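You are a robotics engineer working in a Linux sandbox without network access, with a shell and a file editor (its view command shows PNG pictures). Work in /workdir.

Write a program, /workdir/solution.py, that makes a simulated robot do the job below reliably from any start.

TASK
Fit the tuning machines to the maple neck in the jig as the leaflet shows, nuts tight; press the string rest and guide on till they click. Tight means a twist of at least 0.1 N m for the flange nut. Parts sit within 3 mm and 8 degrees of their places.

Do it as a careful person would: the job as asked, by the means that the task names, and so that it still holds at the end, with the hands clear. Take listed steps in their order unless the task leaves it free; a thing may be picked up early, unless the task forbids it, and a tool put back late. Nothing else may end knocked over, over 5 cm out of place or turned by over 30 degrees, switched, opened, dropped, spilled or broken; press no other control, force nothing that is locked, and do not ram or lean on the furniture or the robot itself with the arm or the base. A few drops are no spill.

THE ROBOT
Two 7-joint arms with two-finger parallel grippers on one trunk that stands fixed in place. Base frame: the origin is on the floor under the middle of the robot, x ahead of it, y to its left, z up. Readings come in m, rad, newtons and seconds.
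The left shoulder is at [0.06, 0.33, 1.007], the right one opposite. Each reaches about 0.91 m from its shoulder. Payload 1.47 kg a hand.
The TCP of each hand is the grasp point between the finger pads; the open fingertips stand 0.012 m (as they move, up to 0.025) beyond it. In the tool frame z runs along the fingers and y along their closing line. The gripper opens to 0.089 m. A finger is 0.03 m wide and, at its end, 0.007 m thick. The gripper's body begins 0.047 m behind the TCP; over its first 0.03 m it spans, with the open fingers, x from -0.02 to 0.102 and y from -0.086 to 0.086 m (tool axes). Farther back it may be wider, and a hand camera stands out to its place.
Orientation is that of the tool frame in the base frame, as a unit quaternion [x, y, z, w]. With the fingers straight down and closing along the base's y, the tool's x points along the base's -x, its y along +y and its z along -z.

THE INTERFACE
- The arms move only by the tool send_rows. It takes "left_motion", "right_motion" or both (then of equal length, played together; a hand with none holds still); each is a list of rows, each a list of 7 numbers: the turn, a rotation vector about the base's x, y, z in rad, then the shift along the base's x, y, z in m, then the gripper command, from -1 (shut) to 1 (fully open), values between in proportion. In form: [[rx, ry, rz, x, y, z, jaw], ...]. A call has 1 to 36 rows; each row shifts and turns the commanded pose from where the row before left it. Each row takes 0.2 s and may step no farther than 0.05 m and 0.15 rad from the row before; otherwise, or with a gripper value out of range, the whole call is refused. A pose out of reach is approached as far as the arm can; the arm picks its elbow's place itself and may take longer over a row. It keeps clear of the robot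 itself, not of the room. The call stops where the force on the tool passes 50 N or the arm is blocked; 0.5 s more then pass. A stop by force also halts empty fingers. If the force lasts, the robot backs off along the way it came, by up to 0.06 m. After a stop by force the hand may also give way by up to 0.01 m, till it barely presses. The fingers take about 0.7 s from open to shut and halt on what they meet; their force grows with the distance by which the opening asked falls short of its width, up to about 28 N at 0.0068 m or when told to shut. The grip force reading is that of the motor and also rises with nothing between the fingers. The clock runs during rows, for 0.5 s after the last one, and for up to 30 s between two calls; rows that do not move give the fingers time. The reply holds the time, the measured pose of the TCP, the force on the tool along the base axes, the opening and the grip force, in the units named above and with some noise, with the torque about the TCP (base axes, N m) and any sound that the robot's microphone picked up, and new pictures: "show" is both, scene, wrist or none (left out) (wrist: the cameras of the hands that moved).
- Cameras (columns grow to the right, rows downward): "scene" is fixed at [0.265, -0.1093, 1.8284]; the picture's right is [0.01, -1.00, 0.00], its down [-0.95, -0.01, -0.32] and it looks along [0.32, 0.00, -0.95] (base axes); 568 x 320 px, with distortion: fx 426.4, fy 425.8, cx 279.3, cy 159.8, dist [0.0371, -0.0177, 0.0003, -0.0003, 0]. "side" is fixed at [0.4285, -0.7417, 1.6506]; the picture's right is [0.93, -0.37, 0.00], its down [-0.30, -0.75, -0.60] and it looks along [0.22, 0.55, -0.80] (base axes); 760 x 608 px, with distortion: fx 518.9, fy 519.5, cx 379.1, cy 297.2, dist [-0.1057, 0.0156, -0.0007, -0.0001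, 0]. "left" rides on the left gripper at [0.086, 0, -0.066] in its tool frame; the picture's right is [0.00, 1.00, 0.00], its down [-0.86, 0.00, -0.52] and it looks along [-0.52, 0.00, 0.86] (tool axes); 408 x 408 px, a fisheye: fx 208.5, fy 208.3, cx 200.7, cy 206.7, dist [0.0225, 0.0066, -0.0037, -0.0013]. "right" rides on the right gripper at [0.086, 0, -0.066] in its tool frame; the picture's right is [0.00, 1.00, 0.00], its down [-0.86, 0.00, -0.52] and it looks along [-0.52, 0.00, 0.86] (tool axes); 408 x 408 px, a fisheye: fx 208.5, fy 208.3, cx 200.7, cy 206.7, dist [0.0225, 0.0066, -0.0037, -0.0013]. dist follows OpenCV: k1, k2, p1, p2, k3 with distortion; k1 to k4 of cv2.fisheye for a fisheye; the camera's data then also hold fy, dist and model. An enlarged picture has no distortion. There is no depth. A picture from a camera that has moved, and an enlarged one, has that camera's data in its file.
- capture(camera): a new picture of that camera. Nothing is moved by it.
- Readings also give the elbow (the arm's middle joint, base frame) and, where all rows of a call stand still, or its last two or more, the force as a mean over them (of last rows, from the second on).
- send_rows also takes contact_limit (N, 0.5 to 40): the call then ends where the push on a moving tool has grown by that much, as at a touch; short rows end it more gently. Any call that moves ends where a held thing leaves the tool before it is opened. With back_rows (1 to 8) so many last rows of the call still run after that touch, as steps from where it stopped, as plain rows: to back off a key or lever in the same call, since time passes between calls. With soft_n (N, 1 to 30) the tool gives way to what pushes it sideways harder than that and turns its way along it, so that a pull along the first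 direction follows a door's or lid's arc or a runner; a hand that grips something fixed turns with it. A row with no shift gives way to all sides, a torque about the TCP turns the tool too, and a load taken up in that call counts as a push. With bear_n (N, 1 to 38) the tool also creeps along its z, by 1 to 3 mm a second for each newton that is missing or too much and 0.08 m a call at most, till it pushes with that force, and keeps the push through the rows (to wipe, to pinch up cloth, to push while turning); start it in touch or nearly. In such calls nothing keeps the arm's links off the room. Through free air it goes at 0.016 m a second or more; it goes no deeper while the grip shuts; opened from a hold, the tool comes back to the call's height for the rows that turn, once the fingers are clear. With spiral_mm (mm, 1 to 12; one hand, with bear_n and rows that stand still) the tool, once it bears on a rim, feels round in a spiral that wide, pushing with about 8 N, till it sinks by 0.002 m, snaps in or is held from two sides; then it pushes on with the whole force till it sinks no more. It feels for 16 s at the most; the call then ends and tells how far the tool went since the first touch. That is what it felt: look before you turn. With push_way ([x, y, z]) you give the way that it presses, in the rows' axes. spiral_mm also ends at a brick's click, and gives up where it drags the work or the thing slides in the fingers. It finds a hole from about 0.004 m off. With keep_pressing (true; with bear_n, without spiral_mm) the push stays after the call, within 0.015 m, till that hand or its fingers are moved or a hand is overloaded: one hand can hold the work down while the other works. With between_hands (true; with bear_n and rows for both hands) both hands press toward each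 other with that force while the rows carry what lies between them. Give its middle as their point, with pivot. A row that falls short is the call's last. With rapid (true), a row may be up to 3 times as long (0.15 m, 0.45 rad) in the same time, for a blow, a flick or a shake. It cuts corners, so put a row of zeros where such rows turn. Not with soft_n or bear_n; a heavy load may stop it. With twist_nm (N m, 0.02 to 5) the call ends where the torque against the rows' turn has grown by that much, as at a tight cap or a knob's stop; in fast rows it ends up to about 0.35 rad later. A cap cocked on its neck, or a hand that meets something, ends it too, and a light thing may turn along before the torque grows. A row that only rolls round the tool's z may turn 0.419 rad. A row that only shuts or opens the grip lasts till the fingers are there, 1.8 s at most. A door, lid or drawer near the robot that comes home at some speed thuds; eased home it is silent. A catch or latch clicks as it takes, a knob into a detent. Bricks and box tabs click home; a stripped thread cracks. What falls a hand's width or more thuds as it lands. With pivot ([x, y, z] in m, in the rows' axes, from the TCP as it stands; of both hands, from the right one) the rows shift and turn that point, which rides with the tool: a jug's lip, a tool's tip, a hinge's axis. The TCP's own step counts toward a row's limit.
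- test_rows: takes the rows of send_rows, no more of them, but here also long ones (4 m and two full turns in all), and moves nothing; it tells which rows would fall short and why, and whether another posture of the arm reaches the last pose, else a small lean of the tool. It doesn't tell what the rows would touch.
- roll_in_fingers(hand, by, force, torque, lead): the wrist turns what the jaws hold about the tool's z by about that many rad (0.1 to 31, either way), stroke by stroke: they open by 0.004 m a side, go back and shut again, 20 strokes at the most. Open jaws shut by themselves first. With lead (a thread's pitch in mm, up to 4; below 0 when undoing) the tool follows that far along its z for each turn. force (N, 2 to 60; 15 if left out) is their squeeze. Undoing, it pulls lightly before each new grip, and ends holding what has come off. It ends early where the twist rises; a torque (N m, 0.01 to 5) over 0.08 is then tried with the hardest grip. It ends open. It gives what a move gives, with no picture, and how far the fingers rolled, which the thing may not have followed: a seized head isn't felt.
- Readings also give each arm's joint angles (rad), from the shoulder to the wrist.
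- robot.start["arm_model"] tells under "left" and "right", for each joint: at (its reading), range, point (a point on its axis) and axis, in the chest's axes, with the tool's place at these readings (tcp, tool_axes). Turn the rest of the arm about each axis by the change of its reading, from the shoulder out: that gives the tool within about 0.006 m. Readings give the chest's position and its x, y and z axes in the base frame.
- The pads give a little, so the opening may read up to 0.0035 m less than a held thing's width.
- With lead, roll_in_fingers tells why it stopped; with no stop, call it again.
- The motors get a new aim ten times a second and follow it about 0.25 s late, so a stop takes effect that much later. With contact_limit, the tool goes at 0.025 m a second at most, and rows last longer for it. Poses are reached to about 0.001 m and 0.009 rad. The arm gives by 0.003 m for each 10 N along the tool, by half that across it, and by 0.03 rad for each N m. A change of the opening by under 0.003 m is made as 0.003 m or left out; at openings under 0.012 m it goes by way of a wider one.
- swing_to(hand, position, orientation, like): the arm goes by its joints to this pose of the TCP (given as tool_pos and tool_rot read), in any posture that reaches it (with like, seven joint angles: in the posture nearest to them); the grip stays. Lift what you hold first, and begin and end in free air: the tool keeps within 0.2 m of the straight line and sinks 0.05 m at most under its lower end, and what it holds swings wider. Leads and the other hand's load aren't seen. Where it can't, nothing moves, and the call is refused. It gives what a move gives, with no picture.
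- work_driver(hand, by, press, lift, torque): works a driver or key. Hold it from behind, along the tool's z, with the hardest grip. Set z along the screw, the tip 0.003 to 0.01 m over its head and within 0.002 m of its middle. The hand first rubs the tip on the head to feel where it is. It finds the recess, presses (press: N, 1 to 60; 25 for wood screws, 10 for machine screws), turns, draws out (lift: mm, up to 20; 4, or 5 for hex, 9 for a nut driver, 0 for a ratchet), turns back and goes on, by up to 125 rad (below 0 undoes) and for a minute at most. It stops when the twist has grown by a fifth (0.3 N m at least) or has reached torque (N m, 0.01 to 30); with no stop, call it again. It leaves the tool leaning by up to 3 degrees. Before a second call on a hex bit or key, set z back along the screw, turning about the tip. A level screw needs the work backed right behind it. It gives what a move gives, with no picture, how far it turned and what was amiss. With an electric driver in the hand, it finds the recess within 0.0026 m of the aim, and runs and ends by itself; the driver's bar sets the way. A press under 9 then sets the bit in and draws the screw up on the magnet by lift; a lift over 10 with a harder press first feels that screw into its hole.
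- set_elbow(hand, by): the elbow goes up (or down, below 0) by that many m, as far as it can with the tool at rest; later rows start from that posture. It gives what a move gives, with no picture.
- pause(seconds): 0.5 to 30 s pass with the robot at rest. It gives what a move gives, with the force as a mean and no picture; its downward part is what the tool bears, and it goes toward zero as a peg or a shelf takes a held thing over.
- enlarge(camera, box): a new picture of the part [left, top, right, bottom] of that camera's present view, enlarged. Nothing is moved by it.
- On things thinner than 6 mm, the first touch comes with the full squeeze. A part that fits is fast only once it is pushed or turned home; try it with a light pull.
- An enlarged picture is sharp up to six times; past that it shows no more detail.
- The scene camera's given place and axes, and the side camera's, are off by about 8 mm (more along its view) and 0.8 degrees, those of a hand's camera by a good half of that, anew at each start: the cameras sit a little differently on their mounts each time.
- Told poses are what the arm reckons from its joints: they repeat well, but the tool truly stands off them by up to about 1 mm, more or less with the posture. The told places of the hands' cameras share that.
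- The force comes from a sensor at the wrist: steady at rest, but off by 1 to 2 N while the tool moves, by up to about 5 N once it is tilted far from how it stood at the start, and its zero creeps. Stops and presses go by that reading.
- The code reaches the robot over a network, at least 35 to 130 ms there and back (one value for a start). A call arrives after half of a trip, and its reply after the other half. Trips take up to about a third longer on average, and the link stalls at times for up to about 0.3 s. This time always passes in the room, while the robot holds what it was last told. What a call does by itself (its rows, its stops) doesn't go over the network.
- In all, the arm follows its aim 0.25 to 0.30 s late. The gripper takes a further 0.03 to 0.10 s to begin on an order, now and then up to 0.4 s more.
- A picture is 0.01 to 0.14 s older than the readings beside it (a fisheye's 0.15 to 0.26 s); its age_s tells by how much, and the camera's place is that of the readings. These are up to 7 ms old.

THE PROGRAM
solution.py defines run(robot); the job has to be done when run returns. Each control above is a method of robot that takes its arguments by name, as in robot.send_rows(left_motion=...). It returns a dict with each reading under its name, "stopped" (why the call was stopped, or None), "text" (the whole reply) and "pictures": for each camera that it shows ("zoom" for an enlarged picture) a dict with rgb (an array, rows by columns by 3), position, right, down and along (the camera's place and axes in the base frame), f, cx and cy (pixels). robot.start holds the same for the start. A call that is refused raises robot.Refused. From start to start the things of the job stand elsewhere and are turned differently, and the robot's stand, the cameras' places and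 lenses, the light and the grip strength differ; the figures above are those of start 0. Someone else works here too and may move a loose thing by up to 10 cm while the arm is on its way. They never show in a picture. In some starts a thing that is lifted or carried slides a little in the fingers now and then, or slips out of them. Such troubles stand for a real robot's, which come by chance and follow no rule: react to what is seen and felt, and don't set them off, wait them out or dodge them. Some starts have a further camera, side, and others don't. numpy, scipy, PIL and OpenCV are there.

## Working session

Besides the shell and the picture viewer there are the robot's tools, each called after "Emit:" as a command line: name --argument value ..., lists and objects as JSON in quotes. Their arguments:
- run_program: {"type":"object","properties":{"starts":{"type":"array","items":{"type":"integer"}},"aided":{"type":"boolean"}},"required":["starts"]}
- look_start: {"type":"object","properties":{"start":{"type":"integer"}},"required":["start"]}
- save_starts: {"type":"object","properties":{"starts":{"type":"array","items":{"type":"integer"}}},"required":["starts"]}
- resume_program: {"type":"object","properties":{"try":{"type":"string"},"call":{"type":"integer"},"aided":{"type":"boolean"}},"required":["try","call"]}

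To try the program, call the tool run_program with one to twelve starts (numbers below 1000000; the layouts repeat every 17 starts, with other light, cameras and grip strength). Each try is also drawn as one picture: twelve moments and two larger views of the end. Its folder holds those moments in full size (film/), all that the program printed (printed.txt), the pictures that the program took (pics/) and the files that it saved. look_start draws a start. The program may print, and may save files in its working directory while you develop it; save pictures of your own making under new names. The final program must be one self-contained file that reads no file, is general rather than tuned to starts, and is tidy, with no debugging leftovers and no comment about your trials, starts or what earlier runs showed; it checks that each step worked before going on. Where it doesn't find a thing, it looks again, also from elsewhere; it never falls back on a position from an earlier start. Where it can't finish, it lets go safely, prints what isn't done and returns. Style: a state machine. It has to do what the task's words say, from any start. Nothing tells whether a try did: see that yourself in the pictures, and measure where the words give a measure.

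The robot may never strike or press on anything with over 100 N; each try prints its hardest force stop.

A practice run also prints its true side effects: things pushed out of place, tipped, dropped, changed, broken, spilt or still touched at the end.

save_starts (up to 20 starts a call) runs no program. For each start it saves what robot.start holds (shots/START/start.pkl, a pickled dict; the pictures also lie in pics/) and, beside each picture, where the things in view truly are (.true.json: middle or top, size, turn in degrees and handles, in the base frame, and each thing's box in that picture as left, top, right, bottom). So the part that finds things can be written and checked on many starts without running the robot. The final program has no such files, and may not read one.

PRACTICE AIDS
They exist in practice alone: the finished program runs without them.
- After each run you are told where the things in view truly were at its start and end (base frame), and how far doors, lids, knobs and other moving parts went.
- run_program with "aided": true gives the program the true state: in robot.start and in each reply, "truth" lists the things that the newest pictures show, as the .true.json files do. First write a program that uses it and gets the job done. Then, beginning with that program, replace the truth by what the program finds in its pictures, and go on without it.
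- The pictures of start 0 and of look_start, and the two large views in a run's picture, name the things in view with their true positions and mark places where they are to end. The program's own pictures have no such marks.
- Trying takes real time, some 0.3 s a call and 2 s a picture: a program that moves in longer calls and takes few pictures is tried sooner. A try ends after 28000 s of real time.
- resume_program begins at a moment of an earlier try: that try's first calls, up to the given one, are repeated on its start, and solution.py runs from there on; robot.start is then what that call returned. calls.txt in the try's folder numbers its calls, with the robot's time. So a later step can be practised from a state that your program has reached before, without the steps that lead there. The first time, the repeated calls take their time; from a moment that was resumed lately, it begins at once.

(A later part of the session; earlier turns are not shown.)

```bash
cd /workdir; cat src/45_spanner.py; sed -n 1,330p src/50_job.py
```

```text
# ---------------------------------------------------------------- turning a nut

THREAD_PITCH = 1 * MM
TIGHT = 0.1
STROKES = (0, 240), (6, 120), (10, 60), (14, 60), (18, 60), (24, 60)    # the tool's pitch and its turn, in degrees


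class Spanner:
    """A hand that screws a nut down to its seat stroke by stroke, leaning where it must to reach."""

    def __init__(self, arm, nut, seat):
        self.arm, self.nut, self.seat = arm, nut, seat
        self.middle = arm.facing(nut.pose.p)
        for self.pitch, self.span in STROKES:
            self.hold = NUTS.hold(0, self.pitch).raised(0.0 if self.pitch else 0.5 * MM)
            ends = [self.at(self.middle + side * (self.span / 2 + 30)).raised(24 * MM) for side in (-1, 1)]
            if min(map(arm.slack, ends)) > 4 * MM:
                break

    @property
    def gap(self):
        return self.nut.pose.p[2] - self.seat

    @property
    def yaw(self):
        return self.middle + wrap(self.arm.aim.yaw - self.middle)

    @property
    def start(self):
        """The yaw, across two flats, at which the next stroke begins."""
        limit = self.middle + self.span / 2
        return limit + wrap(self.nut.pose.yaw + 30 - limit, 60)

    def at(self, yaw):
        return upright(self.nut.pose.p, yaw) @ self.hold

    def arc(self, end, fast):
        """The poses that turn the tool about the nut's axis to that yaw."""
        count = int(np.ceil(np.radians(abs(end - self.yaw)) / (0.41 if fast and not self.pitch else 0.14)))
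        poses = [self.at(yaw) for yaw in np.linspace(self.yaw, end, count + 1)[1:]]
        return poses if self.pitch else [Pose(self.arm.aim.p, pose.R) for pose in poses]

    def twist(self):
        """The torque about the nut's axis, as a mean at rest."""
        self.arm.call('pause', seconds=0.5)
        lever = self.arm.pose.p - self.nut.pose.p
        return (self.arm.read('wrist_torque') + np.cross(lever, self.arm.read('force')))[2]

    def engage(self):
        """Brings the open jaws down round the nut."""
        self.arm.go(self.at(self.start).raised(0.02))
        if self.arm.touch(self.at(self.start), 5.0):
            raise Trouble('the fingers do not get round the nut')
        self.arm.settle(self.at(self.start))

    def strain(self, idle):
        """Turns on by small steps till the twist has twice stood well over what is asked; tells whether it is tight."""
        twists = [0.0, 0.0]
        while len(twists) < 16 and sorted(twists)[-2] < 1.35 * TIGHT:
            self.arm.send([self.at(self.yaw - 2.0)])
            twists.append(self.twist() - idle)
        log('strain', np.array(twists[2:]) * 100, 'idle', idle * 100, 'gap', self.gap * 1e3, 'width', self.arm.opening * 1e3)
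        return sorted(twists)[-2] > 1.1 * TIGHT

    def stroke(self):
        """Goes back for a new grip, turns the nut and lets go; tells whether it has come tight."""
        arm, start = self.arm, self.start
        arm.send(self.arc(start, fast=True) + [self.at(start)])
        idle = self.twist()
        if not 13 * MM < arm.grip(0.0) < 17 * MM:
            raise Trouble('the nut is not between the fingers')
        tight = arm.send(self.arc(start - self.span, fast=self.gap > 1.5 * MM), twist_nm=0.08) and self.strain(idle)
        arm.grip(NUTS.opening)
        sunk = min(self.gap, (start - self.yaw) / 360 * THREAD_PITCH)
        self.nut.pose = upright(self.nut.pose.p - sunk * UP, self.yaw - 30)
        return tight

    def tighten(self):
        self.engage()
        for _ in range(round((self.gap / THREAD_PITCH + 2) * 360 / self.span)):
            if self.stroke():
                break
        else:
            raise Trouble('the nut does not come tight')
        if self.gap > 1.5 * MM:
            raise Trouble('the nut jams before it is down')
        self.arm.rise(0.03)


# ---------------------------------------------------------------- the job

NECK_ON_JIG = Pose(vec(z=26))
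NECK_OVER_JIG = 73 * MM
NECK_HOLD = Pose(vec(0, -240, 14.2), pointing(-90))
HEEL_HOLD = Pose(vec(0, -430, 22), pointing(-90))
CRADLE_PLACE = Pose(vec(0, -500, 0))
PIN_PLACE = Pose(vec(0, -66.3, 0))
SLOT_PLACE = Pose(vec(0, -97.8, 6))
FRETBOARD_PLACE = Pose(vec(0, -116, 11))
FLAT_IN_UPRIGHT = Pose(vec(0, -2.8, 5.8), [[-1, 0, 0], [0, 0, 1], [0, 1, 0]])
LOOSE_NUT_HEIGHT = 6 * MM
PATIENCE = 40


class Job(Bench):
    """The state machine: each state is a method that returns the next one, or raises Trouble."""

    def __init__(self, robot):
        super().__init__(robot)
        self.troubles = Trouble, robot.Refused
        self.empty_nests, self.bare_posts, self.loose_nuts = list(range(6)), list(range(6)), []
        self.neck_fitted = self.rest_fitted = self.guide_fitted = False
        self.neck_home, self.rest_top, self.rest_turns = None, None, 0
        self.resume = None

    # ---- finding the work

    def glimpses(self):
        """Whole pictures from both hands: first from where they are, then from other places."""
        yield from (self.left.look(), self.right.look())
        for x, yaw in itertools.product((0.45, 0.55), (180, 120, 240)):
            self.right.go(Pose([x, -0.15, 1.1], pointing(yaw)))
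            yield self.right.look()

    def find_work(self):
        for view in self.glimpses():
            match, guess = find_headstock(view, np.arange(0.69, 0.88, 0.03))
            if match < 0.25:
                continue
            self.jig = guess @ JIG_BESIDE_NECK
            self.use(self.left).go(self.left.viewpoint(guess.p, 0.22, 10))
            match, self.neck = find_headstock(self.left.look(guess.p, 0.085), guess.p[2] + np.arange(-0.04, 0.041, 0.01))
            if match > 0.5:
                return self.calibrate_left
        raise Trouble('the neck is nowhere to be seen')

    def calibrate(self, arm):
        """Finds where the arm's camera really sits, by the holes seen from all round and a touch on the jig."""
        sightings = []
        for winding, distance, angle in ((-120, 0.13, 10), (-60, 0.17, 30), (0, 0.13, 10), (0, 0.17, 30),
                                         (60, 0.13, 10), (120, 0.17, 30)):
            self.travel(arm, arm.viewpoint(self.neck.p, distance, angle, winding))
            view = arm.look(self.neck.p, 0.065)
            seen, merit = fit_holes(view, self.neck, 16 * MM)
            if merit > 0.5:
                sightings.append((view, seen))
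        if len(sightings) < 5:
            raise Trouble('the holes do not show clearly')
        arm.mount, neck, miss = fit_mount(sightings, CAMERA_MOUNT, self.neck)
        if miss > 0.4 * MM:
            raise Trouble('the sightings of the holes disagree')
        jig = neck @ JIG_BESIDE_NECK
        spot = max((fingertips(jig(vec(x, y)), jig.yaw + 180) for x, y in ((-40, 70), (-30, -110))), key=arm.slack)
        arm.grip(0.0)
        self.travel(arm, spot.raised(22 * MM))
        if not arm.touch(spot.raised(-22 * MM), slow=44 * MM):
            raise Trouble("the jig's plate is not where it should be")
        error = arm.pose.p[2] - spot.p[2]
        arm.rise(0.05)
        arm.mount, self.neck, self.jig = arm.mount.raised(-error), neck.raised(error), jig.raised(error)
        log('calibrated', arm.side, (arm.mount.p - CAMERA_MOUNT.p) * 1e3, 'miss', miss * 1e3, 'n', len(sightings), self.neck, 'error', error * 1e3)

    def calibrate_left(self):
        self.calibrate(self.use(self.left))
        return self.calibrate_right

    def calibrate_right(self):
        self.calibrate(self.use(self.right))
        return self.find_jig

    def find_jig(self):
        self.see_nests(self.look_at_nests(), 20 * MM)
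        self.board, self.neck_home = self.jig @ BOARD_UNDER_JIG, self.neck
        self.reference = self.overview()
        return self.take_tuner

    def farthest(self, indices):
        """That one of the nests, or posts, which lies farthest from the left shoulder, if no stray is in its way."""
        def rank(index):
            place = self.nest(index).p
            return all(norm((part.points - place)[:, :2]).min() > 0.02 for part in self.loose), norm(place - self.left.shoulder)

        return max(indices, key=rank)

    # ---- the tuners

    def nest(self, index):
        return self.jig @ upright(POSTS[index] * MM, -90 * np.sign(POSTS[index][0]))

    def look_at_nests(self, winding=0.0):
        arm, point = self.use(self.left), self.jig(vec(z=15))
        self.travel(arm, arm.viewpoint(point, 0.19, 22, winding))
        return arm.look(point, 0.072)

    def see_nests(self, view, radius):
        """Takes the jig's place from a picture of the nests."""
        jig, merit = locate(view.behind(*[part.placed for part in self.fitted]), NESTS, [self.jig], radius, PLANAR)
        log('nests', merit, self.jig.inverse() @ jig)
        show(view, (NESTS, jig))
        if merit < 0.4:
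            raise Trouble('the nests do not show clearly')
        self.jig = upright(jig.p, self.jig.yaw + 0.3 * wrap(jig.yaw - self.jig.yaw))

    def take_tuner(self):
        def places():
            return [self.nest(self.farthest(self.empty_nests))]

        arm, holds = self.left, TUNERS.holds(range(-190, 11, 10))
        part = self.pick_out(TUNERS, lambda part: self.choose(arm, part, self.bound_for(arm, part, holds, places()))[0])
        return self.seat_tuner if self.fetch(arm, part, holds, places()) else self.take_tuner

    def seat_tuner(self):
        arm, index = self.left, self.farthest(self.empty_nests)
        for _ in range(2):
            self.present(arm, self.nest(index), 12 * MM, 38 * MM)
            self.see_nests(arm.look(self.jig.p, 0.06).behind((TUNER, arm.pose @ arm.held[1].inverse())), 3 * MM)
            goal = self.nest(index) @ arm.held[1]
            arm.settle(goal.raised(8 * MM))
            if arm.feel_in(goal, 2.5 * MM):
                arm.release()
                self.empty_nests.remove(index)
                self.fitted.append(Part(TUNERS, self.nest(index)))
                arm.rise(0.04)
                return self.check_nests
            arm.rise(0.02)
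        raise Trouble('the tuner does not go into its nest')

    def seated(self, view, index):
        """Whether the picture shows a tuner sitting in that nest."""
        nest = self.nest(index)
        others = [part.placed for part in self.fitted if norm(part.pose.p - nest.p) > 0.02]
        seen, merit = locate(view.behind(*others), TUNER, [nest], 3 * MM, PLANAR)
        log('  seated', index, merit, nest.inverse() @ seen)
        return merit > 0.45 and norm(seen.p - nest.p) < 2 * MM and angle_between(seen.R, nest.R) < 6.0

    def check_nests(self):
        unseen = [index for index in range(6) if index not in self.empty_nests]
        for winding in 0, 60, -60:
            view = self.look_at_nests(winding)
            self.see_nests(view, 6 * MM)
            unseen = [index for index in unseen if not self.seated(view, index)]
            if not unseen:
                break
        self.empty_nests += unseen
        self.fitted = [Part(TUNERS, self.nest(index)) for index in range(6) if index not in self.empty_nests]
        return self.take_tuner if self.empty_nests else self.sight_jig

    # ---- the neck

    def sight_jig(self):
        """Takes the jig's direction from the far end of its plate."""
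        arm, cradle = self.use(self.right), self.jig @ CRADLE_PLACE
        self.travel(arm, arm.viewpoint(cradle.p, 0.22, 15))
        view = arm.look(cradle.p, 0.095)
        seen, merit = locate(view, PLATE_END, [cradle], 15 * MM, SLIDING)
        log('plate end', merit, cradle.inverse() @ seen, heading(self.jig.p - seen.p) - 90.0)
        show(view, (PLATE_END, seen))
        if merit > 0.5:
            self.jig = upright(self.jig.p, heading(self.jig.p - seen.p) - 90.0)
        return self.take_neck

    def watch(self, point):
        """Brings the left hand's camera over a point, high enough for the neck to pass under it."""
        self.travel(self.left, self.left.viewpoint(np.r_[point[:2], self.jig.p[2]], 0.23, 5))

    def track_neck(self, expected):
        """The neck's pose as the left hand's camera sees it, near where it is expected."""
        view = self.left.look(expected.p, 0.06)
        neck, merit = locate(view.linear(), HOLES, [expected.raised(z * MM) for z in (0, -4, 4, -8, -14, -20)], 6 * MM, FREE)
        log('track', merit, self.jig.inverse() @ neck, rotvec(neck.R) * 57.3, self.right.read('force'))
        show(view, (HOLES, neck))
        if merit < 0.5:
            raise Trouble('the neck is not where it should be')
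        return neck

    def find_neck(self):
        """Looks whether the neck still lies where it did, and else where it does."""
        self.watch(self.neck.p)
        match, guess = find_headstock(self.left.look(self.neck.p, 0.12), self.neck.p[2] + np.arange(-0.02, 0.021, 0.01))
        if match < 0.25:
            raise Trouble('the neck is nowhere to be seen')
        seen, merit = fit_holes(self.left.look(guess.p, 0.06), guess, 8 * MM)
        log('neck', match, merit, self.neck.inverse() @ seen)
        if merit < 0.5:
            raise Trouble('the holes do not show clearly')
        if norm(seen.p - self.neck.p) > 4 * MM or angle_between(seen.R, self.neck.R) > 2.0:
            self.neck = seen

    def grip_neck(self):
        arm, tool = self.right, self.neck @ NECK_HOLD
        arm.grip(NECKS.opening)
        self.descend(arm, tool)
        width = arm.grip(0.0)
        log('neck width', width * 1e3, (arm.pose.p - tool.p) * 1e3, arm.pose.yaw - tool.yaw)
        if abs(width - NECKS.width) > 3 * MM:
            raise Trouble('the neck is not between the fingers')
        arm.held = NECKS, NECK_HOLD

    def lift_neck(self):
        arm = self.right
        arm.go(arm.aim.raised(0.012), step=0.006)
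        arm.go(Pose([*arm.aim.p[:2], (self.jig @ arm.held[1]).p[2] + NECK_OVER_JIG], arm.aim.R), step=0.012)

    def steer_neck(self, height):
        """The tool's pose that brings the held neck, as a picture shows it now, that high over the jig."""
        arm, goal = self.right, self.jig.raised(height)
        seen = self.track_neck(arm.pose @ arm.held[1].inverse())
        arm.held = NECKS, seen.inverse() @ arm.pose
        if angle_between(seen.R, goal.R) > 1.5:
            return goal @ arm.held[1]
        return Pose(arm.pose.p + goal.p - seen.p, arm.aim.R)

    def take_neck(self):
        self.use(self.left)
        self.find_neck()
        self.grip_neck()
        self.lift_neck()
        self.right.go(self.steer_neck(NECK_OVER_JIG), step=0.02)
        return self.lower_neck

    def lower_neck(self):
        arm = self.right
        self.watch(self.jig.p)
        for height in 66, 64:
            arm.settle(self.steer_neck(height * MM))
        for height in 56, 48, 40:
            if arm.touch(self.steer_neck(height * MM), 12.0, hold=3):
                raise Trouble('the neck does not go over the posts')
        seat = Pose([*arm.pose.p[:2], (self.jig @ NECK_ON_JIG @ arm.held[1]).p[2]], arm.aim.R)
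        arm.touch(seat.raised(-1 * MM), 12.0, 20 * MM, hold=2)
        log('neck down', (arm.pose.p - seat.p) * 1e3, arm.read('force'))
        if arm.pose.p[2] - seat.p[2] > 8 * MM:
            raise Trouble('the neck does not come down over the posts')
        arm.release()
        self.neck = self.jig @ NECK_ON_JIG
        arm.rise(0.05)
        return self.centre_heel

    def centre_heel(self):
        """Shuts the jaws on the neck near its heel, which brings that to the middle of the cradle."""
        arm, tool = self.use(self.right), self.neck @ HEEL_HOLD
        arm.grip(0.076)
        self.descend(arm, tool)
        width = arm.grip(0.0)
        log('heel', width * 1e3, (arm.pose.p - tool.p) * 1e3, arm.read('force'))
        arm.grip(0.076)
        arm.rise(0.04)
        return self.check_neck

    def check_neck(self):
        """Feels whether the fretboard has come down at both ends; if not, the neck is taken off again."""
        arm, highest = self.use(self.right), 0.0
        arm.grip(0.0)
        for y in -470, -150:
            spot = fingertips(self.neck(vec(0, y, 11)), 180)
            self.travel(arm, spot.raised(0.022))
            arm.touch(spot.raised(-4 * MM), slow=26 * MM)
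            log('fretboard at', y, (arm.pose.p - spot.p) * 1e3)
            highest = max(highest, arm.pose.p[2] - spot.p[2])
            arm.rise(0.02)
        if highest > 2 * MM:
            self.grip_neck()
            self.put_neck_back()
            return self.check_nests
        self.neck_fitted, self.reference = True, self.overview()
        return self.take_nut

    def put_neck_back(self):
        """Lays the held neck beside the jig again."""
        arm, home = self.right, self.neck_home @ self.right.held[1]
        self.lift_neck()
        arm.go(Pose([*home.p[:2], arm.aim.p[2]], home.R), step=0.02)
        arm.touch(home.raised(-2 * MM), 10.0, 20 * MM)
        arm.release()
        self.neck = self.neck_home
        arm.rise(0.05)

    # ---- the nuts

    def post(self, index):
        return self.neck @ Pose(POSTS[index] * MM)

    def take_nut(self):
        part, holds = self.pick_out(NUTS), NUTS.holds(range(30, 360, 60), offsets=(-7, 7))
        places = [upright(self.post(self.farthest(self.bare_posts)).p, yaw) for yaw in ANY_YAW]
        return self.set_nut if self.fetch(self.left, part, holds, places) else self.take_nut

    def aim_at(self, arm, shape, point, height, radius):
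        """Brings the held part over a post or pin near that point; returns the tool's pose with the part at its foot."""
        place = self.handiest(arm, [upright(point, yaw) for yaw in ANY_YAW])
        view = self.present(arm, place, height, radius)
        seen, merit = locate(view, shape, [place], 2.5 * MM, SLIDING)
        log('post or pin', merit, (seen.p - point) * 1e3)
        show(view, (shape, seen))
        return (seen if merit > 0.45 else place) @ arm.held[1]

    def set_nut(self):
        arm, index = self.left, self.farthest(self.bare_posts)
        goal = self.aim_at(arm, POST, self.post(index).p, 23 * MM, 24 * MM)
        arm.settle(goal.raised(20 * MM))
        if not arm.feel_in(goal.raised(LOOSE_NUT_HEIGHT), 3 * MM):
            raise Trouble('the nut does not go over its post')
        nut = Part(NUTS, (goal @ arm.held[1].inverse()).raised(LOOSE_NUT_HEIGHT))
        arm.release()
        self.bare_posts.remove(index)
        self.loose_nuts.append((index, nut))
        self.fitted.append(nut)
        arm.rise(0.03)
        return self.take_nut if self.bare_posts else self.tighten_nut

    def see_nut(self, spanner, post):
        """Takes the nut's place on its post from a close picture; tells whether one shows it."""
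        arm, nut = spanner.arm, spanner.nut
        trials = [upright(post.p, yaw).raised(spanner.gap) for yaw in range(0, 60, 6)]
        for side in 0, 50, -50:
            self.travel(arm, spanner.at(spanner.middle + side).raised(post.p[2] + 0.034 - nut.pose.p[2]))
            view = arm.look(post(vec(z=10)), 0.02)
            seen, merit = locate(view.behind((POST, post)), NUT, trials, 2.5 * MM, PLANAR)
            log('nut on post', arm.side, spanner.pitch, merit, post.inverse() @ seen)
```

```bash
cd /workdir; sed -n 330,600p src/50_job.py; cat src/dbg.py; cat drop.py
```

```text
            log('nut on post', arm.side, spanner.pitch, merit, post.inverse() @ seen)
            show(view, (NUT, seen))
            if merit > 0.5:
                nut.pose = seen
                return True
        return False

    def tighten_nut(self):
        index, nut = self.loose_nuts[0]
        post = self.post(index)
        spanner = Spanner(self.hand_for(upright(post.p) @ NUTS.hold(0)), nut, post.p[2])
        spanner.arm.grip(NUTS.opening)
        if not self.see_nut(spanner, post):
            self.bare_posts.append(self.loose_nuts.pop(0)[0])
            self.fitted.remove(nut)
            return self.take_nut
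        spanner.tighten()
        self.loose_nuts.pop(0)
        if self.loose_nuts:
            return self.tighten_nut
        self.reference = self.overview()
        return self.take_rest

    # ---- the string rest

    def take_rest(self):
        part = self.pick_out(RESTS)
        if part.kind is RESTS:
            return self.adjust_rest if self.fetch(self.right, part, RESTS.holds((0, 180), pitches=[0])) else self.take_rest
        yaws = (90, 270) if self.rest_top is None else [90 if part.pose.R[:, 1] @ self.rest_top > 0 else 270]
        return self.pass_rest if self.fetch(self.left, part, FLAT_RESTS.holds(yaws, pitches=[0])) else self.take_rest

    def meet(self, hold):
        """Brings the left hand to where the hands meet; returns the pose that the rest, counted upright, has there."""
        bar = Pose(self.board(vec(-55, 140, 70)), turn('x', 45))
        tool = bar @ FLAT_IN_UPRIGHT @ hold
        (self.carry if self.left.held else self.travel)(self.left, tool)
        self.left.settle(tool)
        return bar.shifted(self.left.pose.p - tool.p)

    def hand_over(self, bar, giver, taker, kind, hold):
        """The right hand goes in to the rest, which changes hands, and comes out again."""
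        right = self.right
        grip = right.held[1] if right.held else hold
        right.go(bar @ grip.raised(0.06))
        try:
            right.go(bar @ grip.raised(0.015), step=0.015)
            if right.touch(bar @ grip):
                raise Trouble('the fingers do not get round the string rest')
            right.send([], hold=3)
            miss = (bar.inverse()(right.pose.p) - grip.p) * [1, 0, 1]
            width = taker.grip(0.0)
            log('hand over', width * 1e3, miss * 1e3)
            if abs(width - kind.width) > 1.5 * MM:
                taker.grip(kind.opening)
                raise Trouble('the string rest is not between the fingers')
            giver.release()
            taker.held = kind, hold.shifted(miss) if taker is right else hold
        finally:
            right.go(bar @ grip.raised(0.06), step=0.015)

    def pass_rest(self):
        """The left hand tips the lying rest half way up, and the right hand takes it from there by its faces."""
        self.face(self.left, FLAT_RESTS.hold(90))
        self.right.grip(RESTS.opening)
        self.hand_over(self.meet(self.left.held[1]), self.left, self.right, RESTS, RESTS.hold(180).raised(-4 * MM))
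        return self.adjust_rest

    @staticmethod
    def face(arm, like):
        """Counts the held rest, which looks the same when turned end for end, that way round which is like that hold."""
        kind, hold = arm.held
        if angle_between(hold.R, like.R) > 90.0:
            arm.held = kind, upright(vec(), 180) @ hold

    def adjust_rest(self):
        """Stands the rest on the fretboard and takes it anew, level and at the height that the slot needs."""
        arm, place = self.use(self.right), self.neck @ FRETBOARD_PLACE
        self.face(arm, RESTS.hold(180))
        self.descend(arm, (place @ arm.held[1]).raised(14 * MM))
        arm.touch(arm.aim.raised(-18 * MM), slow=18 * MM)
        log('stood', (arm.pose.p - (place @ arm.held[1]).p) * 1e3, 'width', arm.opening * 1e3)
        arm.grip(13 * MM)
        arm.held, tool = None, place @ RESTS.hold(180)
        arm.go(tool)
        log('regrip', (arm.pose.p - tool.p) * 1e3)
        if abs(arm.grip(0.0) - RESTS.width) > 1.5 * MM:
            raise Trouble('the string rest is not between the fingers')
        arm.held = RESTS, RESTS.hold(180).raised(arm.pose.p[2] - tool.p[2])
        return self.seat_rest

    def seat_rest(self):
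        arm, slot = self.right, self.neck @ SLOT_PLACE
        view = self.present(arm, slot, 16 * MM, 36 * MM)
        seen, merit = locate(view, SLOT, [slot], 2 * MM, SLIDING)
        log('slot', merit, slot.inverse() @ seen)
        show(view, (SLOT, seen))
        slot, arm.clicked = seen if merit > 0.5 else slot, False
        if not self.find_slot(arm, slot):
            return self.adjust_rest
        if not arm.press((10, 18, 26) if self.rest_turns < 2 else (18, 26, 32, 38)):
            arm.rise(0.04)
            return self.turn_rest
        arm.release()
        self.rest_fitted = True
        self.fitted.append(Part(RESTS, slot))
        arm.rise(0.04)
        return self.take_guide

    @staticmethod
    def find_slot(arm, slot):
        """Pecks across the fretboard's end till the held rest sinks in; tells False if it has slid in the fingers."""
        def over(across, height):
            return slot @ Pose([0.0, across, height]) @ arm.held[1]

        arm.go(over(-9 * MM, 11 * MM))
        arm.touch(over(-9 * MM, 0.0), slow=12 * MM)
        fretboard, across = arm.pose.p[2] - over(0.0, 0.0).p[2], 0.0
        log('fretboard', fretboard * 1e3)
        if abs(fretboard - 5 * MM) > 1.6 * MM:
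            arm.rise(6 * MM)
            return False
        for _ in range(8):
            start = over(across, fretboard + 2.5 * MM)
            arm.rise(start.p[2] - arm.pose.p[2])
            arm.settle(start)
            arm.touch(arm.aim.raised(-11 * MM), slow=12 * MM)
            _, across, height = (arm.pose.p - over(0.0, fretboard).p) @ slot.R
            log('peck', height * 1e3, across * 1e3, arm.read('force'))
            if height < -3 * MM or arm.clicked:
                return True
            across += 0.6 * MM if height > -MM else -0.6 * MM
        raise Trouble('the string rest does not go into its slot')

    def turn_rest(self):
        """The rest does not click this way up: the left hand lays it down, to take it the other way round."""
        hold = FLAT_RESTS.hold(90)
        self.carry(self.right, Pose(self.jig(vec(-110, -180, 70)), pointing(180)))
        self.left.grip(FLAT_RESTS.opening)
        self.hand_over(self.meet(hold), self.right, self.left, FLAT_RESTS, hold)
        place = self.put_down(self.left, self.places_for(self.left, FLAT_RESTS.holds([270], pitches=[0])))
        self.rest_top, self.rest_turns = -place.R[:, 1], self.rest_turns + 1
        return self.take_rest

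    # ---- the string guide

    def take_guide(self):
        places = [upright((self.neck @ PIN_PLACE).p, yaw) for yaw in ANY_YAW]
        holds = GUIDES.holds(ANY_YAW, offsets=(-7, 7))
        return self.set_guide if self.fetch(self.left, self.pick_out(GUIDES), holds, places) else self.take_guide

    def set_guide(self):
        arm = self.left
        goal = self.aim_at(arm, PIN, (self.neck @ PIN_PLACE).p, 18 * MM, 22 * MM)
        arm.settle(goal.raised(9 * MM), 0.3 * MM)
        arm.clicked = False
        if not arm.feel_in(goal, 4 * MM):
            raise Trouble('the string guide does not go over its pin')
        self.fitted.append(Part(GUIDES, goal @ arm.held[1].inverse()))
        arm.release()
        self.guide_fitted = arm.clicked
        arm.rise(0.03)
        return self.withdraw if self.guide_fitted else self.press_guide

    def press_guide(self):
        top = fingertips(self.fitted[-1].pose(vec(z=11.4)), self.neck.yaw + 180)
        arm = self.hand_for(top)
        arm.grip(0.0)
        self.travel(arm, top.raised(0.012))
        arm.settle(top.raised(6 * MM))
        arm.clicked = False
        if not arm.touch(top.raised(-3 * MM)):
            self.fitted.pop()
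            arm.rise(0.04)
            return self.take_guide
        log('touch', (arm.pose.p - top.p) * 1e3)
        if not arm.press((10, 18, 26, 32, 38)):
            arm.rise(8 * MM)
            arm.touch(top.raised(-20 * MM), 40.0, 30 * MM)
        arm.rise(0.04)
        if not arm.clicked:
            raise Trouble('the string guide does not click')
        self.guide_fitted = True
        return self.withdraw

    def withdraw(self):
        self.park(self.right)
        self.park(self.left)
        return None

    # ---- troubles

    def recover(self):
        """Draws the hands clear and puts down what they hold."""
        for arm in self.right, self.left:
            if not arm.held and arm.jaw < -0.99:
                arm.grip(arm.opening + 9 * MM)
            if self.jig and arm.pose.p[2] < self.jig.p[2] + 0.085:
                arm.rise(0.03)
        if self.right.held and self.right.held[0] is NECKS:
            self.put_neck_back()
        for arm in self.right, self.left:
            if arm.held:
                self.put_down(arm)
        return self.resume

    def retry(self, state):
        """The state with which to go on after a trouble in that one."""
        return {self.calibrate_left: self.find_work, self.calibrate_right: self.find_work, self.find_jig: self.find_work,
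                self.seat_tuner: self.check_nests, self.take_neck: self.check_nests, self.lower_neck: self.check_nests,
                self.centre_heel: self.check_neck, self.set_nut: self.take_nut, self.pass_rest: self.take_rest,
                self.adjust_rest: self.take_rest, self.seat_rest: self.take_rest,
                self.turn_rest: self.take_rest, self.set_guide: self.take_guide,
                self.recover: self.resume}.get(state, state)

    def remaining(self):
        """What is still to be done, and how often."""
        return {'tuner in its nest': len(self.empty_nests), 'neck on the posts': int(not self.neck_fitted),
                'nut on its post': len(self.bare_posts), 'nut tight': len(self.bare_posts) + len(self.loose_nuts),
                'string rest clicked in': int(not self.rest_fitted),
                'string guide clicked on': int(not self.guide_fitted)}

    def run(self, state):
        """Steps from state to state till the job is done, or till it has not got on for too long."""
        least, patience = np.inf, PATIENCE
        while state and patience:
            try:
                log('STATE', state.__name__)
                state = state()
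            except self.troubles as trouble:
                log('TROUBLE', trouble)
                print(f'{state.__name__}: {trouble}')
                state, self.resume = self.recover, self.retry(state)
            left = sum(self.remaining().values())
            least, patience = min(least, left), PATIENCE if left < least else patience - 1
        for step in (self.recover, self.withdraw) if state and self.jig else ():
            with contextlib.suppress(*self.troubles):
                step()
        undone = ', '.join(f'{what} ({count})' for what, count in self.remaining().items() if count)
        print(f'Not done: {undone}' if undone else 'Done')


def run(robot):
    job = Job(robot)
    job.run(job.find_work)
# ---- development aids (not part of the final program)
import pickle, time
from PIL import Image
np.set_printoptions(precision=4, suppress=True, linewidth=170)
Pose.__repr__ = lambda s: '<%s yaw %.1f tilt %.1f>' % ((s.p * 1e3).round(1).tolist(), wrap(s.yaw), s.tilt)
_N = [0]
_view_init = View.__init__
def _vi(s, data, tcp, mount, opening):
    _view_init(s, data, tcp, mount, opening)
    if not globals().get('OFFLINE'):
        _N[0] += 1; s.n = _N[0]
        pickle.dump(({k: v for k, v in data.items() if k != 'rgb'}, tcp, mount.p, mount.R, opening), open('v%03d.pkl' % s.n, 'wb'))
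        Image.fromarray(data['rgb']).save('v%03d.jpg' % s.n, quality=97, subsampling=0)
View.__init__ = _vi
def load(run, n, start='*'):
    import glob
    f = glob.glob('/workdir/runs/%03d_start%s/v%03d.pkl' % (run, start, n))[0]
    data, tcp, p, R, o = pickle.load(open(f, 'rb')); data['rgb'] = np.array(Image.open(f[:-4] + '.jpg'))
    v = View(data, tcp, Pose(p, R), o); v.n = n
    return v
def overlay(view, *fits, sc=1.5):
    im = cv2.resize((np.clip(view.rgb / 255., 0, 1) ** 0.7 * 255).astype(np.uint8), None, fx=sc, fy=sc, interpolation=cv2.INTER_CUBIC)
    for shape, pose in fits:
        for u in view.project(view.edges(shape, pose)[1]):
            cv2.circle(im, tuple(((u + .5) * sc * 16 - 8).astype(int).tolist()), 14, (255, 0, 255), -1, cv2.LINE_AA, 4)
    return im
def show(view, *fits):
    Image.fromarray(overlay(view, *fits)).save('o%03d.jpg' % view.n, quality=90)
def rep(a, t=''):
    r = a.reading
    extra = [l for l in r['text'].split('\n') if not l.startswith(('left', 'right', 'chest', 'clock'))]
    print(t, 't%.0f' % r['clock'], a.pose.__repr__().split(' tilt')[0], 'F', a.read('force').tolist(), 'T', a.read('wrist_torque').tolist(), 'w %.1f' % (a.opening * 1e3), a.read('gripper_force'), '|'.join(extra)[:TEXT], flush=True)
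TEXT = 60
def resumed(robot):
    if 'left' not in robot.start['pictures'] or 'right' not in robot.start['pictures']:
        robot.start['pictures'] = {k: robot.capture(camera=k)['pictures'][k] for k in ('left', 'right')}

_CLOCK = [0.0]
_CALLS = [0]
def log(*a):
    line = ' '.join(map(str, ['%4.0f c%d v%d' % (_CLOCK[0], _CALLS[0], _N[0]), *[('%.2f' % x if isinstance(x, (float, np.floating)) else x.round(1).tolist() if isinstance(x, np.ndarray) else x) for x in a]]))
    if globals().get('OFFLINE'): print(line); return
    open('log.txt', 'a').write(line + '\n')
    if a[0] in ('ELBOW',): print(line[:90], flush=True)
class _Robot:
    def __init__(s, r): s._r = r; s.start = r.start; s.Refused = r.Refused
    def __getattr__(s, name):
        def call(**k):
            r = getattr(s._r, name)(**k); _CALLS[0] += 1; _CLOCK[0] = r.get('clock', _CLOCK[0])
            if r.get('left_elbow', [0, 0])[1] > 0.41 and _CALLS[0] > 8: log('ELBOW', r['left_elbow'])
            if r.get('heard'): log('heard', r['heard'])
            if r.get('stopped') and not any(x in k for x in ('contact_limit', 'twist_nm', 'spiral_mm')): log('stopped', r['stopped'])
            elif r.get('stopped') and ' 50' in r['stopped']: log('stopped', r['stopped'])
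            if 'truth' in r and r.get('pictures'): open('truth.txt', 'a').write('%d %s\n' % (_CALLS[0], [(t['name'][:6], t['centre'], t['yaw'], t['tilt']) for t in r['truth'] if 'yaw' in t and 'centre' in t and 'tilt' in t]))
            return r
        return call
_STATE = {}
_job_init = Job.__init__
_KINDS = [TUNERS, NUTS, RESTS, FLAT_RESTS, GUIDES, NECKS, CROSSWISE_RESTS]
def _dump(job):
    def conv(v):
        if isinstance(v, Pose): return ('P', v.p, v.R)
        if isinstance(v, Kind): return ('K', _KINDS.index(v))
        if isinstance(v, Part): return ("T", conv(v.kind), conv(v.pose), id(v), v.stray)
        if isinstance(v, View): return ('W', v.n)
        if isinstance(v, (list, tuple)): return ('L', [conv(x) for x in v])
        if callable(v): return ('M', v.__name__)
        return ('V', v)
    return {**{k: conv(v) for k, v in vars(job).items() if not isinstance(v, Arm) and k != 'troubles'},
            **{(a.side, k): conv(getattr(a, k)) for a in (job.left, job.right) for k in ('mount', 'aim', 'jaw', 'held', 'lost_at')}}
def _restore(job, d, views={}):
    parts = {}
    def back(v):
        if v[0] == 'P': return Pose(v[1], v[2])
        if v[0] == 'K': return _KINDS[v[1]]
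        if v[0] == 'T': return parts.setdefault(v[3], Part(back(v[1]), back(v[2]), 1.0, len(v) > 4 and v[4]))
        if v[0] == 'L': return [back(x) for x in v[1]]
        if v[0] == 'M': return getattr(job, v[1])
        if v[0] == 'W':
            import io
            (data, tcp, p, R, o), jpg = pickle.loads(views[v[1]][0]), views[v[1]][1]
            data['rgb'] = np.array(Image.open(io.BytesIO(jpg)))
            return View(data, tcp, Pose(p, R), o)
        return v[1]
    for k, v in d.items():
        setattr(getattr(job, k[0]), k[1], back(v)) if isinstance(k, tuple) else setattr(job, k, back(v))
_log = log
def log(*a):
    if a[0] == 'STATE' and _STATE.get('job'): pickle.dump((a[1], _dump(_STATE['job'])), open('s%04d.pkl' % _CALLS[0], 'wb'))
    _log(*a)
RESUME = None
def run(robot):
    robot = _Robot(robot)
    if RESUME:
        import base64
        resumed(robot)
    job = _STATE['job'] = Job(robot)
    if RESUME:
        name, d, views = pickle.loads(base64.b64decode(RESUME[1])); _restore(job, d, views); _CALLS[0] += RESUME[0]
        job.run(getattr(job, name))
    else:
        job.run(job.find_work)

# ---- development only: deliberate drops, and an early end
DROP = {'tuner': 0.0, 'nut': 0.0, 'string rest': 0.0, 'string guide': 0.0}
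MOST = {'tuner': 0, 'nut': 0, 'string rest': 0, 'string guide': 0}
TIGHTEN, END_AT, LIMIT, HIGH = 6, None, 9999, 0.0
_R = {}
_take = Bench.take
def take(self, arm, part, hold):
    _take(self, arm, part, hold)
    rng = _R.setdefault('rng', np.random.default_rng(int(self.jig.p[0] * 1e7) % 100003))
    name = part.kind.name
    _R['armed'] = MOST[name] > 0 and not part.stray and rng.random() < DROP[name]
Bench.take = take
_follow = Arm.follow
def follow(self, poses, guarded=()):
    every = list(poses) + list(guarded)
    if not (self.held and _R.get('armed') and len(every) > 6 and norm(every[-1].p - self.aim.p) > 0.06):
        return _follow(self, poses, guarded)
    if self.held[0] is FLAT_RESTS and _R['rng'].random() < 0.5:
        return _follow(self, poses, guarded)
    _R['armed'] = False
    MOST[self.held[0].name] -= 1
    far = np.array([norm((p.p - every[0].p)[:2]) for p in every])
    k = max(2, int(np.argmax(far >= _R['rng'].uniform(0.3, 1.0) * far.max())) + 1)
    slow = k > len(poses) + 1
    if _R['rng'].random() < HIGH:
        every, slow = [p.raised(min(0.03, 0.01 * i)) for i, p in enumerate(every)], False
    if slow:
        self.send(every[:k - 1], hold=2); every = self.path(self.aim, every[k - 1], 0.005) + self.path(every[k - 1], every[min(k, len(every) - 1)], 0.005); k = int(_R['rng'].integers(1, len(every) + 1))
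    if k > 30:
        self.send(every[:k - 20]); every, k = every[k - 20:], 20
    path = [self.aim] + every[:k + 2]
    kind, self.held = self.held[0], None
    wide = 2 * (kind.width + 0.008) / FULL_OPENING - 1
    rows = [[*rotvec(b.R @ a.R.T).tolist(), *(b.p - a.p).tolist(), -1.0 if i < k - 1 else wide] for i, (a, b) in enumerate(zip(path, path[1:]))]
    self.call('send_rows', **{f'{self.side}_motion': rows + [[0, 0, 0, 0, 0, 0, wide]] * 2})
    self.aim, self.jaw, self.lost_at = self.pose, wide, path[min(k + 1, len(path) - 1)](finger_reach(0.0) * UP)
    log('DROPPED', kind.name, 'slow' * slow, _STATE['job'].board.inverse() @ path[min(k, len(path) - 1)])
    raise Trouble(f'dropped the {kind.name}')
Arm.follow = follow
_tighten = Job.tighten_nut
def tighten_nut(self):
    if len(self.loose_nuts) <= 6 - TIGHTEN:
        self.loose_nuts, self.reference = [], self.overview()
        return self.take_rest
    return _tighten(self)
Job.tighten_nut = tighten_nut
class _End(Exception): pass
_log2, _run = log, run
def log(*a):
    _log2(*a)
    if a[0] == 'STATE' and (a[1] == END_AT or _CLOCK[0] > LIMIT): raise _End(a[1])
def run(robot):
    try: _run(robot)
    except _End as e: print('ended at', e, round(_CLOCK[0]))
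```

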